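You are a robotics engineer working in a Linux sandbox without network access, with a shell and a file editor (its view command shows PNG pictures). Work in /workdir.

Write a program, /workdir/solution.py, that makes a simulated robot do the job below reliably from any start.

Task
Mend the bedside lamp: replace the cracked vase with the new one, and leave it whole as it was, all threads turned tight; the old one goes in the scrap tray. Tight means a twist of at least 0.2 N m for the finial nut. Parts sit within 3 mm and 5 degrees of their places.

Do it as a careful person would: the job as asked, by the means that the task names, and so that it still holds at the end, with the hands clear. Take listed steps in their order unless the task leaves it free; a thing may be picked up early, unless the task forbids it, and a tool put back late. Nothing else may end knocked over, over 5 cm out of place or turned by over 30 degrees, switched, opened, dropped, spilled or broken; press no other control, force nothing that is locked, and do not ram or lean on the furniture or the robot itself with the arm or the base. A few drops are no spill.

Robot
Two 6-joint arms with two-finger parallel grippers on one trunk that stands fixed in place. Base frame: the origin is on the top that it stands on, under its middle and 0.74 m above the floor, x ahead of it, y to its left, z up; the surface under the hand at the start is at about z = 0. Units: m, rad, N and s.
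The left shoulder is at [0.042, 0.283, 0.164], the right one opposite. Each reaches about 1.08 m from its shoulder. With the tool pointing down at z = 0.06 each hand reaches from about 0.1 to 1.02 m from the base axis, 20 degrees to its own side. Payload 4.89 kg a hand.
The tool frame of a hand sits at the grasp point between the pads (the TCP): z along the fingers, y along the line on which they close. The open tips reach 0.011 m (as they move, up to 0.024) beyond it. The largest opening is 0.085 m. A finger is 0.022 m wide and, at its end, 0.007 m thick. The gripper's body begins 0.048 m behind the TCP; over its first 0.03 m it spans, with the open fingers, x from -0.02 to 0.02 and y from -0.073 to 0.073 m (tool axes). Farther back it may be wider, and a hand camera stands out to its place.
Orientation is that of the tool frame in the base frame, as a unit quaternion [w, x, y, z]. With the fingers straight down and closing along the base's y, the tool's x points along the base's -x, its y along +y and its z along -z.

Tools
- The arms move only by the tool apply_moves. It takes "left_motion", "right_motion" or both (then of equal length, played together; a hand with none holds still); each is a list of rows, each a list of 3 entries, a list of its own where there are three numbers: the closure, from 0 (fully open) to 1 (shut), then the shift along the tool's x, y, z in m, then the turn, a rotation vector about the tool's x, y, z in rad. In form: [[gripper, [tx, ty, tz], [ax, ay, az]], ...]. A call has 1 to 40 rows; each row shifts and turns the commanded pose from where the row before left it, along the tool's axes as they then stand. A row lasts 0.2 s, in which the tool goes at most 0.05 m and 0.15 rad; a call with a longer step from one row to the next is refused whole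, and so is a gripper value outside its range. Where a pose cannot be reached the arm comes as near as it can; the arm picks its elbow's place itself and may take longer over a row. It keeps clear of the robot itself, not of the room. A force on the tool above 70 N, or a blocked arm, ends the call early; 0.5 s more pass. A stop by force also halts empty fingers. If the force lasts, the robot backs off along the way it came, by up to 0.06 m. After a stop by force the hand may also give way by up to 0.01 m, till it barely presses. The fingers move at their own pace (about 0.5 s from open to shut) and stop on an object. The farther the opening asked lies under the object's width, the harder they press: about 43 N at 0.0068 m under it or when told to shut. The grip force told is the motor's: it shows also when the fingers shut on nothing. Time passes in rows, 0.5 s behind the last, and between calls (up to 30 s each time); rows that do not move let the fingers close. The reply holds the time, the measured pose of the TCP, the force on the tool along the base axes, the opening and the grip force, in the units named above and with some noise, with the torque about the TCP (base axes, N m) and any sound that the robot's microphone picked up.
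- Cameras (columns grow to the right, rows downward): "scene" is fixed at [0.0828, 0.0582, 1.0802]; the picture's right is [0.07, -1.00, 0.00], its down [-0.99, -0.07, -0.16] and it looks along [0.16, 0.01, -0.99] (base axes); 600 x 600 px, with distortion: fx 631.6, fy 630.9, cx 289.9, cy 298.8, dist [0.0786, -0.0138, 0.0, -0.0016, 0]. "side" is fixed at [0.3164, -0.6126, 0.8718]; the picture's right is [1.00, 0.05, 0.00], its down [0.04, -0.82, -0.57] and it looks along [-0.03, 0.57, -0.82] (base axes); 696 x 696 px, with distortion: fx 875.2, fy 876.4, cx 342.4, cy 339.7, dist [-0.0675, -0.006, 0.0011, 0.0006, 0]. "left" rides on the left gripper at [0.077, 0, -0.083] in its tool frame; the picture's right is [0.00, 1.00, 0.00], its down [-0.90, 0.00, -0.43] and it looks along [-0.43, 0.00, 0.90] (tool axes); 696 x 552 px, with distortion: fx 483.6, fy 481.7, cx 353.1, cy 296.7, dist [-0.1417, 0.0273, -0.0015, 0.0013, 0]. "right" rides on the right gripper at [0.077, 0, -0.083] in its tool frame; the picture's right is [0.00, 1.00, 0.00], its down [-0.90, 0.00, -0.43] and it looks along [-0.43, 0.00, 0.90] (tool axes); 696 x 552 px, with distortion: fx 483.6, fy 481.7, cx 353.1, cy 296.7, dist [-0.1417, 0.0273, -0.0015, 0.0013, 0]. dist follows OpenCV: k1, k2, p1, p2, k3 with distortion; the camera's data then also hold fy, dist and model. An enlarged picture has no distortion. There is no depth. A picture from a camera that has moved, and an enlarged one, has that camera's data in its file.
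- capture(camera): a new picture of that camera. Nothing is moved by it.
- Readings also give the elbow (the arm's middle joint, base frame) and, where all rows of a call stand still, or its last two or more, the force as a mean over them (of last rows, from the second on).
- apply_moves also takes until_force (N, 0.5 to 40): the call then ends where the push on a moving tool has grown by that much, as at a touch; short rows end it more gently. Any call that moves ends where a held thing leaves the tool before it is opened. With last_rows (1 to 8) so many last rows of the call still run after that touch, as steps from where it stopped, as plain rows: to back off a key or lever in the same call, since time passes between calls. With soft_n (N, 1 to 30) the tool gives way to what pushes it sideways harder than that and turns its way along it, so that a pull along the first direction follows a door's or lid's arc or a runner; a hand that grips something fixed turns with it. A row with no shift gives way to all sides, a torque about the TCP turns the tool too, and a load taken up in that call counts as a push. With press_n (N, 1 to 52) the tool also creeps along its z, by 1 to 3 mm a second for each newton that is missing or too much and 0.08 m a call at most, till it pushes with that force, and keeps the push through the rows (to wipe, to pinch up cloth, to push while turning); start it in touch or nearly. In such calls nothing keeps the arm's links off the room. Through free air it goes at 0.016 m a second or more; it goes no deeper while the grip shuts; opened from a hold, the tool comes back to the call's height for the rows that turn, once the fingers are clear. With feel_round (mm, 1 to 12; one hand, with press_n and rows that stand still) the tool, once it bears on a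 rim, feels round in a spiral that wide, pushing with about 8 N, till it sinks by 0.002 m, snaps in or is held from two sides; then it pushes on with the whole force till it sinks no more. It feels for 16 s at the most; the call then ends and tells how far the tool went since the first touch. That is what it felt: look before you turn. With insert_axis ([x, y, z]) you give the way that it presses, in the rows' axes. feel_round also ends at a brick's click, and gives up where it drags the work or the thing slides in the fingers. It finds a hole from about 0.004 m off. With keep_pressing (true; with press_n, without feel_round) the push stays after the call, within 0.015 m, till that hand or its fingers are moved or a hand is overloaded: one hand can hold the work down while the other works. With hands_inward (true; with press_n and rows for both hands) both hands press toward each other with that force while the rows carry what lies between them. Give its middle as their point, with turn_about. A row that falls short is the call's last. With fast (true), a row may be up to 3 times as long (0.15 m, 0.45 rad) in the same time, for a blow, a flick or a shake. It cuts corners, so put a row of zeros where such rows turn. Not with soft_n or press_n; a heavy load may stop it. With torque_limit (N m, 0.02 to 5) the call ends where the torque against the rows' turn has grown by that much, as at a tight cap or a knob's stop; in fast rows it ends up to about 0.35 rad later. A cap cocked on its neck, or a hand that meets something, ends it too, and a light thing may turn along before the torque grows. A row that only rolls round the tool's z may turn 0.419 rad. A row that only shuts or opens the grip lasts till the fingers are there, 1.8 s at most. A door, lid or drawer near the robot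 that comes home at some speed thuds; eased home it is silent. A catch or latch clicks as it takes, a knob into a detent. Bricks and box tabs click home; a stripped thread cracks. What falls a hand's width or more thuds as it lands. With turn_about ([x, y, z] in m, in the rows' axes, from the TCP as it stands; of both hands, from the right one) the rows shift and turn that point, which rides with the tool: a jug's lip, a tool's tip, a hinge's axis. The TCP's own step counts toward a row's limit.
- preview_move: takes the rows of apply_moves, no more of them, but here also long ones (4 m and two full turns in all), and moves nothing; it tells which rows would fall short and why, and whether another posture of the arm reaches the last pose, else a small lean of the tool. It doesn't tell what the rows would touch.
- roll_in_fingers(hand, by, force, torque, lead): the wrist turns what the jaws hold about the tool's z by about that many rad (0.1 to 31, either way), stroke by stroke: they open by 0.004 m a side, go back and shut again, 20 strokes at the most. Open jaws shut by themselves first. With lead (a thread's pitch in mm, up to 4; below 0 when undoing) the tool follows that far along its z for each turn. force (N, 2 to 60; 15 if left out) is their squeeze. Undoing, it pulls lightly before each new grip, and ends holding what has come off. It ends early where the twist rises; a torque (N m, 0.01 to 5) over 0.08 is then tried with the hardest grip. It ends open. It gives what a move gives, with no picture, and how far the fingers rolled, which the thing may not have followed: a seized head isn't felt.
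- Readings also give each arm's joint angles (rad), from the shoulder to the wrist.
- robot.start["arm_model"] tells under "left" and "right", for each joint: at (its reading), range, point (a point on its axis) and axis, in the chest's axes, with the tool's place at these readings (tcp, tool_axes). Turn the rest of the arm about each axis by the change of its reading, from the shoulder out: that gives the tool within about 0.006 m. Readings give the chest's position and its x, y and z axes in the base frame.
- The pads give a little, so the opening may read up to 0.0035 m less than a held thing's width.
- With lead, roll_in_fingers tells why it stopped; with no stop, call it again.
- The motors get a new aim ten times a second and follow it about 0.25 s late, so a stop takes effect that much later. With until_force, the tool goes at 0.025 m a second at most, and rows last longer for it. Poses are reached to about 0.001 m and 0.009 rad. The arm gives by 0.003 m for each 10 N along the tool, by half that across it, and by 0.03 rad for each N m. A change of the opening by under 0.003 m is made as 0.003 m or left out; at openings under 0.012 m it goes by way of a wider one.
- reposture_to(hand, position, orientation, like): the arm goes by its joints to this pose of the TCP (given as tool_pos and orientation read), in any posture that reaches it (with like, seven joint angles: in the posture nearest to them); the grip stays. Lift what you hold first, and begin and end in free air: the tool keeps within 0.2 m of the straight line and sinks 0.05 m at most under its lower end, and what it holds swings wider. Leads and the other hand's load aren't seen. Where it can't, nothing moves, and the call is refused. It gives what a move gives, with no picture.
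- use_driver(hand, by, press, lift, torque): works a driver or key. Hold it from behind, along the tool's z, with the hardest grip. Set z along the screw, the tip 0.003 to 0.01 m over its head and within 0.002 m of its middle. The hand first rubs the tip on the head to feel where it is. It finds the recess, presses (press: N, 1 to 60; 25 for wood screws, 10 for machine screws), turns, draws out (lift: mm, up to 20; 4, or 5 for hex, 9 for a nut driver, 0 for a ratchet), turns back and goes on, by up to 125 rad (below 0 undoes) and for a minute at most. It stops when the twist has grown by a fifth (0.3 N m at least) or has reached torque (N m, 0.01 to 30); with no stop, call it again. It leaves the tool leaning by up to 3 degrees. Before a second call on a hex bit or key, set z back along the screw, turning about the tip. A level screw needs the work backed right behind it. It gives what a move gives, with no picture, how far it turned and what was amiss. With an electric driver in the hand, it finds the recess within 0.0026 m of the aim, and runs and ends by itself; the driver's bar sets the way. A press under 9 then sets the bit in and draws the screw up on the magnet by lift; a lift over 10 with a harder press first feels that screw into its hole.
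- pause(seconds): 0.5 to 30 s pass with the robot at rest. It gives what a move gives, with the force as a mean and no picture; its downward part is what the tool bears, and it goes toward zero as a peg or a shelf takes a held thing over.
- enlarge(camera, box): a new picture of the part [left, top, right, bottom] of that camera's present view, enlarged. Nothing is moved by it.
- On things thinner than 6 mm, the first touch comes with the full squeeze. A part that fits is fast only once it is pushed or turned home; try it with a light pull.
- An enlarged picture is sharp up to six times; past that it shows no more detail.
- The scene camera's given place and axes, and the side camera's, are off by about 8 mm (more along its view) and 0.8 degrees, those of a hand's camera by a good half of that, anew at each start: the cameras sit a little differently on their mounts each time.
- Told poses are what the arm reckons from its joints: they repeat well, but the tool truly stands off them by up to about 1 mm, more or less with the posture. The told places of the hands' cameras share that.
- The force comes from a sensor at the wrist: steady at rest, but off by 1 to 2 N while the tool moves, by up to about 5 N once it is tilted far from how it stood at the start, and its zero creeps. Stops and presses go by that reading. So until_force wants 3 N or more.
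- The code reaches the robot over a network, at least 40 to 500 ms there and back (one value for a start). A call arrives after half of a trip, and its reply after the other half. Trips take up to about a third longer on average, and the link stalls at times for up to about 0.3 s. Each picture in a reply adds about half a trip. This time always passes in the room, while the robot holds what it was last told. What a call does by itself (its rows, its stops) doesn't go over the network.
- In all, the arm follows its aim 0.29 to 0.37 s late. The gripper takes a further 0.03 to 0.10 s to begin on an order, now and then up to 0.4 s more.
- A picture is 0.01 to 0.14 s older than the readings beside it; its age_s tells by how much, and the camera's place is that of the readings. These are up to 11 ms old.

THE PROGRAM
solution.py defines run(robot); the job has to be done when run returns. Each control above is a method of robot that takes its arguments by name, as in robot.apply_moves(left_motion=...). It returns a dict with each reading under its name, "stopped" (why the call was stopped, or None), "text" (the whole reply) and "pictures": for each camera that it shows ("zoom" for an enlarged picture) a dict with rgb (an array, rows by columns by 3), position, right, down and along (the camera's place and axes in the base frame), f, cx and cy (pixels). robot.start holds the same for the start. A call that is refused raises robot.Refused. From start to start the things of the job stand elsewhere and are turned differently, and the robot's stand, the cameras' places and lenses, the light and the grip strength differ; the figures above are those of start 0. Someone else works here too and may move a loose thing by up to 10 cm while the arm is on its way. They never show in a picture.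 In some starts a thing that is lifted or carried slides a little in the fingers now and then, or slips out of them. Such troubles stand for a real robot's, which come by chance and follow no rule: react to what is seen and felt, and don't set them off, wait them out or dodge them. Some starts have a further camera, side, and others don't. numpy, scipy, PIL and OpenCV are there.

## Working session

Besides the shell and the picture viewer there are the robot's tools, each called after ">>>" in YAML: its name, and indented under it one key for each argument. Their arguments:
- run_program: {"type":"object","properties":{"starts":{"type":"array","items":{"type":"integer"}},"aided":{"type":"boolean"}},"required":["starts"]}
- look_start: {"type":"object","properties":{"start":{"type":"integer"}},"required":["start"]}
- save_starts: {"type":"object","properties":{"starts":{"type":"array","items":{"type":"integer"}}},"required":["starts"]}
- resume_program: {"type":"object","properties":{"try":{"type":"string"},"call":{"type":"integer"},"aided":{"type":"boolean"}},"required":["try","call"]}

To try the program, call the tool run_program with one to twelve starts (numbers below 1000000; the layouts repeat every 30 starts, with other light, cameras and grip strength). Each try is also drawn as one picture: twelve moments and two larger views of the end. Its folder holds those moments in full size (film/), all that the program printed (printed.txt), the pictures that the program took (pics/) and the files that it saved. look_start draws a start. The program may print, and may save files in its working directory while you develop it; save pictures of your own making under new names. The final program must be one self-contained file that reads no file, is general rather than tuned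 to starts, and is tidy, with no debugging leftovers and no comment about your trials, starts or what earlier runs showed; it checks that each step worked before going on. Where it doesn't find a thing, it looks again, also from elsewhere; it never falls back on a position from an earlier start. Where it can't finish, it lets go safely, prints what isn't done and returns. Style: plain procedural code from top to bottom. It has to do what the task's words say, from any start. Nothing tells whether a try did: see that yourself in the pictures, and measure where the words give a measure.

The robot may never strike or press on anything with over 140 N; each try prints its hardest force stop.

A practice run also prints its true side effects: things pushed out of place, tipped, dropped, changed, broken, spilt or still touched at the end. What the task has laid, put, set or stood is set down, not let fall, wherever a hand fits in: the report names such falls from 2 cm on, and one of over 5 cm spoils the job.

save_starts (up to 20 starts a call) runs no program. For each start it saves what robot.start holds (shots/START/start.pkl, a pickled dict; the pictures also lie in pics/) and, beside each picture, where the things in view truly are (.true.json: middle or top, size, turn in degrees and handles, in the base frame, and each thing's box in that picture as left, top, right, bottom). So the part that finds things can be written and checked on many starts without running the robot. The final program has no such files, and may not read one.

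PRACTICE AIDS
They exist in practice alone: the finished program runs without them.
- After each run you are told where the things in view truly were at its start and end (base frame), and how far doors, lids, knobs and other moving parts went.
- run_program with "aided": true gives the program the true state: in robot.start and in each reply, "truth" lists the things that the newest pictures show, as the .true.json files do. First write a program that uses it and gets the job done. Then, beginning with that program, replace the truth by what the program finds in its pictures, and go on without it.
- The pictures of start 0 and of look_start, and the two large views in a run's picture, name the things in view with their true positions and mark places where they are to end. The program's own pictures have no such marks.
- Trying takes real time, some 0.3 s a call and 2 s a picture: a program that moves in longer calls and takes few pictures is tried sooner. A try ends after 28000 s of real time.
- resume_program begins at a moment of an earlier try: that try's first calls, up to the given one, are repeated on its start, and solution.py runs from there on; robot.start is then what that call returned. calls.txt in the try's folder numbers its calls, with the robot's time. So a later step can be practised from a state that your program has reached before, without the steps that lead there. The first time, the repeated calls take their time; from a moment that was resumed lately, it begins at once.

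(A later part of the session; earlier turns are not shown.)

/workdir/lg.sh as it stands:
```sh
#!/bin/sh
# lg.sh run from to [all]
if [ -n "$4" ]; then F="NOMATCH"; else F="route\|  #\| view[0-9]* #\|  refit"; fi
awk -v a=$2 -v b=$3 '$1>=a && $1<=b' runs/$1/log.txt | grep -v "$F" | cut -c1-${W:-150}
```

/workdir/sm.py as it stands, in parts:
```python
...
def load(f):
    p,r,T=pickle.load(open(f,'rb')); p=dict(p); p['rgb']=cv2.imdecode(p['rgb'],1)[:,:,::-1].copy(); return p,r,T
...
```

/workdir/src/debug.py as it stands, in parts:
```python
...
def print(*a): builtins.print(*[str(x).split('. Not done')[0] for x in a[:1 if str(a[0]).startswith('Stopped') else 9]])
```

View /workdir/runs/027_start1220/film.png

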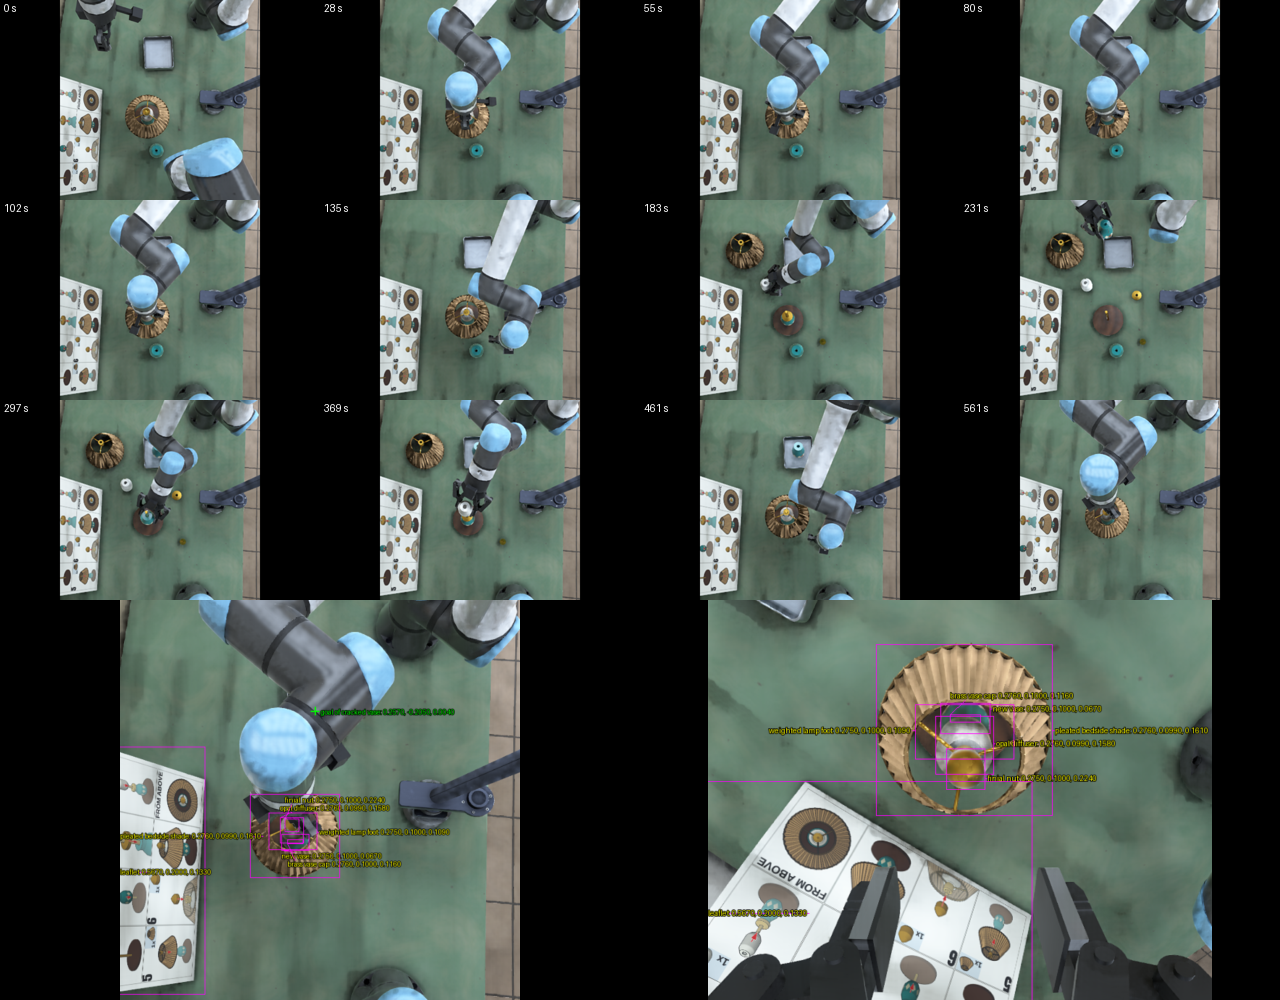

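```bash
cd /workdir && cat > t7.py <<'E'
import pickle,glob,sys,re,numpy as np
for run in sorted(sum([glob.glob('runs/%s*'%a) for a in sys.argv[1:]],[])):
    L=open(run+'/log.txt').read().split('\n'); ctx={}; cur=''
    for l in L:
        m=re.search(r'> (take_from_rod|set_aside|thread|screw_on|take_from_table) (\w+)',l)
        if m: cur=m.group(1).replace('take_from_','t')[:6]+':'+m.group(2)[:3]
        m=re.search(r' view(\d+) #',l)
        if m: ctx[int(m.group(1))]=cur
    last=None; out=[]; first=None
    for f in sorted(glob.glob(run+'/s*.pkl')):
        p,r,T=pickle.load(open(f,'rb')); k=int(f.split('/s')[-1][:3]); st=r['state']
        if 'shade' in T and 'shade_axes' in st:
            w=lambda a:round((a+90+60)%120-60,1)
            est=np.degrees(np.arctan2(*st['things']['shade'][1][[1,0],0]))
            if first is None: first=est; out.append('est0 %.1f'%((est+60)%120-60))
            c=w(T['shade']['yaw'])
            if ctx.get(k)=='thread:sha' and ctx.get(k-1)!='thread:sha': out.append('[grasp est-true %.1f]'%((est-first-c+60)%120-60))
            if c!=last and (abs(c)<20): out.append('%g@%s'%(c,ctx.get(k,'')))
            last=c
    print(run[5:],' '.join(out))
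E
python3 t7.py 024 025
```

```text
024_start17 est0 30.0 0@trod:fin [grasp est-true -59.7] 0@thread:sha
024_start20 est0 29.5 0@trod:fin [grasp est-true -59.3] 0@thread:sha -1@thread:sha -3@screw_:fin
024_start21 est0 30.0 0@trod:fin [grasp est-true -58.7] -1@thread:sha
024_start22 est0 30.5 0@trod:fin [grasp est-true 59.9] 0@thread:sha
024_start23 est0 30.0 0@trod:fin [grasp est-true 60.0] 0@thread:sha
024_start24 est0 30.0 0@trod:fin [grasp est-true -0.0] -1@thread:sha
024_start25 est0 29.5 0@trod:fin [grasp est-true -59.5] 0@thread:sha -2@screw_:fin
024_start26 est0 29.5 0@trod:fin [grasp est-true 0.0] -2@screw_:fin
024_start27 est0 30.0 0@trod:fin [grasp est-true -58.0] -1@thread:sha -2@screw_:fin
024_start28 est0 30.0 0@trod:fin [grasp est-true -0.5] 1@screw_:fin
024_start29 est0 30.0 0@trod:fin [grasp est-true -0.5] -1@screw_:fin
025_start120 est0 29.5 0@trod:fin [grasp est-true 0.0]
025_start121 est0 30.5 0@trod:fin [grasp est-true 58.0] 1@thread:sha 2@thread:sha
025_start122 est0 30.0 0@trod:fin [grasp est-true -1.3] 1@thread:sha -1@screw_:fin
025_start123 est0 30.0 0@trod:fin [grasp est-true 0.6] -1@thread:sha 0@screw_:fin
025_start124 est0 29.5 0@trod:fin [grasp est-true -55.0] 0@thread:sha
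025_start125 est0 29.5 0@trod:fin [grasp est-true 0.0]
025_start126 est0 30.0 0@trod:fin [grasp est-true -0.0] -1@screw_:fin
025_start127 est0 30.0 0@trod:fin [grasp est-true -59.4] 0@thread:sha -2@screw_:fin
025_start128 est0 29.5 0@trod:fin [grasp est-true -58.5] -1@thread:sha 0@thread:sha -1@screw_:fin
025_start129 est0 30.0 0@trod:fin [grasp est-true -59.5] 0@thread:sha
025_start130 est0 30.5 0@trod:fin 1@set_as:fin [grasp est-true 0.5] 0@thread:sha
025_start131 est0 30.0 0@trod:fin [grasp est-true 0.1] -1@screw_:fin
```

```bash
cd /workdir && for f in runs/02[345]_*/log.txt; do awk '/> tighten/{f=1} f&&/torque grew/{t=$0} END{ if (t) {match(t,/ T-?[0-9.]+/); printf "%s", substr(t,RSTART,RLENGTH)}}' $f; done; echo; awk '/> tighten/{f=1} f' runs/024_start20/log.txt | cut -c1-200 | head -40; grep -n "give_up_hold" runs/024_start29/log.txt runs/026_start7/log.txt; W=150 ./lg.sh 024_start29 535 552 1;  W=150 ./lg.sh 026_start7 190 204 1
```

```text
 T-0.27 T-0.23 T-0.21 T-0.22 T-0.25 T-0.28 T-0.26 T-0.28 T-0.2 T-0.19 T-0.21 T-0.15 T-0.2 T-0.2 T-0.17 T-0.29 T-0.15 T-0.13 T-0.28 T-0.3 T-0.18 T-0.2 T-0.19 T-0.16 T-0.2 T-0.18 T-0.07 T-0.17 T-0.27 T-0.19 T-0.16 T-0.25
 588.0   > tighten 0.234
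 589.4      #348 r [0.276, 0.1001, 0.2336, 0.6897, -0.0026] F[-0.3, -0.2, -0.1] T0.02 w0.0385 
 590.9      #349 r [0.276, 0.1001, 0.2338, 0.6897, -0.0019] F[-0.6, 0.5, 0.1] T0.07 w0.0265 
 600.3      #350 r [0.2758, 0.0999, 0.2327, 0.096, -0.002] F[0.5, 0.4, -0.1] T0.15 w0.0265 
 600.3   tighten  -> False
 603.5     #351 r [0.2759, 0.1005, 0.2351, 3.7257, 0.0017] F[-0.6, -0.4, 0.5] T0.01 w0.0377 
 605.1     #352 r [0.2762, 0.1003, 0.2335, 3.7282, 0.0017] F[-0.5, -1.6, 1.7] T-0.06 w0.0268 
 606.0     #353 r [0.2761, 0.1002, 0.233, 3.713, 0.003] F[-0.5, 0.4, 0.3] T-0.22 w0.0268 STOP[stopped in row 2 (right hand): the torque grew by the amount asked; th] 
 606.0   > tighten 0.234
 608.2      #354 r [0.2761, 0.1002, 0.233, 3.7155, 0.0031] F[-0.4, -0.1, 0.2] T0.01 w0.0385 
 609.8      #355 r [0.2761, 0.1002, 0.2332, 3.7155, 0.0031] F[-0.2, -1.1, 1.5] T-0.06 w0.0268 
 611.0      #356 r [0.2761, 0.1002, 0.2331, 3.7009, 0.003] F[-0.2, -0.3, 0.5] T-0.21 w0.0268 STOP[stopped in row 3 (right hand): the torque grew by the amount asked; th] 
 612.3     #357 r [0.2761, 0.1002, 0.2331, 3.7111, 0.003] F[-0.2, -0.3, 0.5] T0.0 w0.0504 
 613.6     #359 r [0.2758, 0.0996, 0.3138, 3.7111, 0.0011] F[-0.2, 0.0, 0.1] T0.0 w0.0504 
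 613.6     view73 #360
 613.6     rod finial ev 0.71 match 0.63 dz -1.9
 613.6   on_rod finial view73 -> ([0.2758, 0.0999, 0.2071],ax[0.0, 0.0, 1.0])
 613.6 route [0.2758, 0.0996, 0.38, 3.7111, 0.0011] -> [0.38]
 615.2   #362 r [0.2764, 0.1, 0.3794, 3.7111, -0.0011] F[0.1, 0.1, -0.6] T0.0 w0.0504 
runs/024_start29/log.txt:492: 545.7  > give_up_hold right
runs/026_start7/log.txt:180: 200.9  > give_up_hold right
runs/026_start7/log.txt:478: 487.0  > give_up_hold right
 536.3     #308 r [0.3132, -0.0812, 0.1048, 0.8101, -0.0079] F[0.1, 0.2, 0.2] T0.0 w0.0504 
 536.3   approach right ([0.3134, -0.0808, 0.025, 0.8074, 0.0],[0.3134, -0.0808, 0.025, 1.0074, 0.0],[0.3134, -0.0808, 0.025, 0.6074, 0.0],..22) -> [0
 536.3     view70 #309
 536.3     refit finial score 0.87 moved 0.2
 536.3   seen_in_place finial (view68,view70) -> True err [0.5, 0.2, 0.0] tilt 0
 540.9     #310 r [0.3138, -0.0806, 0.0248, 0.8119, 0.0045] F[0.2, 0.5, 0.5] T0.0 w0.0504 
 540.9     view71 #311
 540.9     refit finial score 0.96 moved 1.0
 540.9   seen_in_place finial (view68,view70,view71) -> True err [0.5, 0.2, 0.0] tilt 0
 542.9     #312 r [0.3139, -0.0805, 0.0249, 0.8119, 0.0045] F[0.1, -0.1, 0.3] T0.0 w0.0269 
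 544.2    #313 r [0.3145, -0.0803, 0.047, 0.8119, 0.0063] F[-2.7, -0.9, 14.7] T0.06 w0.0152 
 545.7    #314 r [0.3148, -0.0801, 0.077, 0.8119, 0.0063] F[0.2, -0.3, -0.6] T-0.02 w0.0000 STOP[stopped in row 1 (right hand): the held thing left th
 545.7  still_held right -> False err [0.4, 0.5, 52.1] tilt 0
 545.7  > give_up_hold right
 547.6     #315 r [0.3148, -0.0798, 0.0773, 0.8119, 0.0089] F[-0.2, -0.2, -0.1] T-0.03 w0.0851 
 549.2     #317 r [0.3139, -0.081, 0.1572, 0.81, 0.0126] F[-0.3, 0.0, 0.0] T-0.02 w0.0851 
 549.2  > take_from_table finial
 549.2   > locate right finial
 549.2    route [0.334, -0.0555, 0.1617, 0.9065, -0.3] -> [0.16]
 551.1      #319 r [0.3346, -0.0549, 0.1616, 0.9069, -0.3046] F[0.5, -0.1, -0.2] T-0.02 w0.0851 
 551.1      view72 #320
 551.1    recognise finial (view72) -> ([0.3141, -0.0807, 0.0],ax[0.0, 0.0, 1.0])
 551.1    route [0.3027, -0.123, 0.1285, 1.3064, 0.35] -> [0.13]
 191.6     #122 r [0.2588, 0.0655, 0.2082, 1.1435, 0.4442] F[-0.4, -1.8, -1.4] T0.02 w0.0752 
 191.6   approach right ([0.2726, 0.0962, 0.1346, 1.1396, 0.45],[0.2735, 0.0959, 0.1346, 1.3396, 0.45],[0.2719, 0.0967, 0.1346, 0.9396, 0.45],..25) ->
 191.6     view21 #123
 191.6     rod cap ev 0.79 match 0.91 dz -0.1
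 191.6   on_rod cap view21 -> ([0.2744, 0.1005, 0.1089],ax[0.0, 0.0, 1.0])
 195.9     #124 r [0.2723, 0.0963, 0.1334, 1.1361, 0.4503] F[-0.8, -1.0, -1.2] T-0.01 w0.0752 
 196.8     #125 r [0.2722, 0.0963, 0.1344, 1.1451, 0.4483] F[-0.7, -1.1, -1.7] T-0.01 w0.0752 
 198.3     #126 r [0.2722, 0.0962, 0.1348, 1.1452, 0.4509] F[-0.3, -1.5, -1.8] T0.03 w0.0416 
 199.4    #127 r [0.2733, 0.0964, 0.1546, 1.1431, 0.4503] F[-0.6, -1.3, -2.2] T0.0 w0.0416 
 200.9    #128 r [0.2731, 0.096, 0.268, 1.1435, 0.4442] F[-0.3, -1.8, -1.5] T0.02 w0.0000 STOP[stopped in row 5 (right hand): the held thing left the 
 200.9  still_held right -> False err [0.1, 0.0, 133.2] tilt 0
 200.9  > give_up_hold right
 202.4     #129 r [0.2731, 0.0958, 0.2679, 1.1439, 0.4453] F[-0.2, -1.5, -1.6] T0.0 w0.0848 
 203.8     #131 r [0.258, 0.0641, 0.3403, 1.1436, 0.4469] F[-0.1, -1.3, -2.1] T0.02 w0.0848 
 203.8   route [0.2797, 0.0237, 0.275, 1.6396, 0.45] -> [0.27]
```

```bash
cd /workdir && cp solution.py final_027.py; awk '/> screw_on/{f=1} f' runs/025_start126/log.txt | tail -16 | cut -c1-170; for s in 125 127 128; do awk '/> tighten/{f=1} f' runs/025_start$s/log.txt | grep " r \[" | cut -c1-130 | head -8; echo; done
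```

```text
 559.9     #337 r [0.3249, 0.1001, 0.2351, 3.6636, 0.0068] F[0.1, 0.2, -0.1] T0.0 w0.0259 
 564.1     #338 r [0.3248, 0.1, 0.2343, 0.3662, -0.0063] F[0.5, 0.4, 1.0] T-0.22 w0.0259 STOP[stopped in row 18 (right hand): the torque grew by the amount asked; t] 
 564.1   > tighten 0.234
 565.5      #339 r [0.3248, 0.1, 0.2342, 0.3764, -0.0063] F[0.8, 0.7, 0.3] T0.01 w0.0381 
 567.0      #340 r [0.3248, 0.1, 0.2343, 0.3764, -0.0063] F[0.8, 0.2, 1.0] T-0.02 w0.0259 
 570.1      #341 r [0.3248, 0.1, 0.2343, 0.277, -0.0059] F[1.1, 0.6, 0.0] T-0.28 w0.0259 STOP[stopped in row 7 (right hand): the torque grew by the amount asked; th] 
 571.5      #342 r [0.3248, 0.0999, 0.2343, 0.2869, -0.004] F[1.2, 0.3, -0.5] T0.02 w0.0381 
 573.0      #343 r [0.3248, 0.1, 0.2344, 0.2869, -0.004] F[1.3, -0.3, 0.6] T-0.06 w0.0259 
 574.5      #344 r [0.3248, 0.0999, 0.2344, 0.2487, -0.006] F[0.0, 0.2, -0.4] T-0.07 w0.0262 STOP[stopped in row 3 (right hand): the torque grew by the amount asked; th] 
 575.8     #345 r [0.3248, 0.0999, 0.2343, 0.2547, -0.006] F[0.4, -0.3, 0.0] T0.03 w0.0499 
 577.2     #347 r [0.3247, 0.0998, 0.3148, 0.2547, -0.006] F[0.2, 0.3, -0.2] T0.01 w0.0499 
 577.2     view70 #348
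 577.2     rod finial ev 0.70 match 0.88 dz -0.4
 577.2   on_rod finial view70 -> ([0.3251, 0.0999, 0.2086],ax[0.0, 0.0, 1.0])
 577.2 route [0.3247, 0.0998, 0.38, 0.2547, -0.006] -> [0.38]
 578.9   #350 r [0.3246, 0.0998, 0.38, 0.2547, -0.006] F[0.7, -0.3, -0.7] T0.01 w0.0499 
 643.0      #371 r [0.2749, 0.1002, 0.2343, 0.7346, -0.0026] F[0.0, 0.3, 0.5] T0.02 w0.0384 
 644.6      #372 r [0.275, 0.1002, 0.2345, 0.7346, -0.0026] F[-0.1, 0.6, 0.8] T0.04 w0.0269 
 645.8      #373 r [0.275, 0.1002, 0.2345, 0.722, -0.0026] F[0.1, 0.1, 0.6] T-0.18 w0.0269 STOP[stopped in row 3 (right hand): the
 647.6     #374 r [0.275, 0.1002, 0.2344, 0.7339, -0.0033] F[0.4, 0.3, 0.5] T0.02 w0.0504 
 649.2     #376 r [0.2748, 0.0997, 0.3151, 0.7339, -0.0033] F[-0.2, 0.7, 0.1] T0.02 w0.0504 
 651.1   #379 r [0.2759, 0.0994, 0.379, 0.732, -0.0035] F[-0.2, 0.4, 0.4] T0.01 w0.0504 

 615.2      #338 r [0.2749, 0.1004, 0.2341, 0.696, 0.0] F[-0.1, -0.9, 1.3] T-0.02 w0.0380 
 616.7      #339 r [0.2749, 0.1004, 0.2342, 0.696, 0.0] F[-0.3, 0.1, 1.3] T0.01 w0.0260 
 621.1      #340 r [0.2749, 0.1004, 0.2342, 0.5676, 0.0006] F[-0.3, -0.1, 1.8] T-0.05 w0.0265 STOP[stopped in row 8 (right hand): 
 622.5      #341 r [0.2749, 0.1004, 0.2341, 0.5676, 0.0] F[-0.5, 0.0, 1.3] T0.0 w0.0380 
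 624.0      #342 r [0.2749, 0.1004, 0.2343, 0.5676, 0.0] F[-0.2, -0.4, 3.0] T-0.1 w0.0265 
 625.3      #343 r [0.2749, 0.1004, 0.2343, 0.553, 0.0] F[0.1, -0.3, 1.2] T-0.17 w0.0265 STOP[stopped in row 3 (right hand): the t
 626.6     #344 r [0.2749, 0.1004, 0.2341, 0.5593, 0.0006] F[-0.1, -1.0, 0.8] T-0.03 w0.0499 
 628.0     #346 r [0.2747, 0.1003, 0.3145, 0.5593, 0.0025] F[-0.3, -0.4, 0.4] T-0.03 w0.0499 

 666.2      #340 r [0.2755, 0.1003, 0.2342, 0.7239, -0.0026] F[0.7, 0.3, 0.3] T0.0 w0.0381 
 668.0      #341 r [0.2755, 0.1003, 0.2343, 0.7239, -0.0026] F[0.8, 0.7, 1.0] T-0.02 w0.0260 
 671.5      #342 r [0.2755, 0.1003, 0.2343, 0.6157, -0.0025] F[-0.2, -0.2, 0.5] T-0.27 w0.0260 STOP[stopped in row 8 (right hand):
 673.1      #343 r [0.2755, 0.1003, 0.2343, 0.6283, -0.0031] F[0.2, -0.6, -0.5] T0.0 w0.0381 
 674.9      #344 r [0.2755, 0.1003, 0.2344, 0.6283, -0.0031] F[0.1, 0.3, -0.4] T0.07 w0.0260 
 676.3      #345 r [0.2756, 0.1004, 0.2344, 0.6074, -0.0038] F[0.0, 0.0, 1.6] T-0.27 w0.0260 STOP[stopped in row 3 (right hand): t
 677.9     #346 r [0.2756, 0.1003, 0.2344, 0.6157, -0.0038] F[0.1, -0.4, 1.4] T0.01 w0.0499 
 679.6     #348 r [0.2754, 0.1001, 0.3144, 0.6157, -0.0019] F[1.1, -0.7, 0.0] T-0.02 w0.0499 
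```

```bash
cd /workdir && cat > solution.py <<'E'
import numpy as np
S=[0,0,0]
def run(robot):
    r=robot.start; a0=r['right_joint angles'][-1]
    def show(t,r): print(t,'roll %.3f T %.2f Fz %.1f z %.4f'%(r['right_joint angles'][-1]-a0,r['right_wrist_torque'][2],r['right_force'][2],r['right_tool_pos'][2]),(r['stopped'] or '')[:40])
    show('start',r)
    for k in range(14):
        r=robot.apply_moves(right_motion=[[1.0,S,[0,0,0.01]],[1.0,S,S],[1.0,S,S]]); show(k,r)
        if abs(r['right_wrist_torque'][2])>0.33: break
    for k in range(2): r=robot.pause(seconds=1); show('pause',r)
    r=robot.apply_moves(right_motion=[[0.4,S,S]]*2); show('open',r)
E
```

```text
(no output)
```

>>> resume_program:
  try: "025_start126"
  call: 344

```text
start 126: the program ran to its end; ended at 589 s after 10 calls; force stops 0; side effects: none; picture: runs/028_start126/film.png
truly, at the start (base frame, m): new vase middle [0.076, 0.212, 0.043], turned -114.0 degrees; opal diffuser middle [0.325, 0.1, 0.158], turned -90.0 degrees; pleated bedside shade middle [0.325, 0.1, 0.161], turned -90.0 degrees; finial nut middle [0.325, 0.1, 0.224], turned -90.0 degrees; old scrap top [0.388, -0.121, 0.004], turned -97.0 degrees; scrap tray middle [0.388, -0.121, 0.015], turned -97.0 degrees; leaflet middle [0.63, 0.014, 0.133], turned -84.0 degrees; weighted lamp foot middle [0.325, 0.1, 0.109], turned -90.0 degrees
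truly, at the end (base frame, m): new vase middle [0.324, 0.1, 0.067], turned -176.0 degrees; brass vase cap middle [0.325, 0.101, 0.116], turned -89.0 degrees; opal diffuser middle [0.325, 0.099, 0.158], turned -138.0 degrees; pleated bedside shade middle [0.325, 0.1, 0.161], turned -94.0 degrees; finial nut middle [0.325, 0.1, 0.224], turned 31.0 degrees; cracked vase middle [0.388, -0.12, 0.047], turned -159.0 degrees; old scrap top [0.388, -0.121, 0.004], turned -97.0 degrees; weighted lamp foot middle [0.325, 0.1, 0.109], turned -90.0 degrees; scrap tray middle [0.388, -0.121, 0.015], turned -97.0 degrees; leaflet middle [0.63, 0.014, 0.133], turned -84.0 degrees
start roll 0.000 T -0.07 Fz -0.4 z 0.2342 stopped in row 3 (right hand): the torqu
0 roll 0.002 T 0.23 Fz -0.1 z 0.2342 
1 roll 0.007 T 0.25 Fz -0.3 z 0.2342 
2 roll 0.017 T 0.31 Fz -0.1 z 0.2342 
3 roll 0.028 T 0.28 Fz 0.0 z 0.2342 
4 roll 0.038 T 0.32 Fz -0.1 z 0.2342 
5 roll 0.047 T 0.31 Fz -0.2 z 0.2342 
6 roll 0.057 T 0.34 Fz -0.3 z 0.2342 
pause roll 0.063 T 0.19 Fz -0.1 z 0.2342 
pause roll 0.063 T 0.15 Fz -0.3 z 0.2342 
open roll 0.063 T 0.01 Fz -0.3 z 0.2341
```

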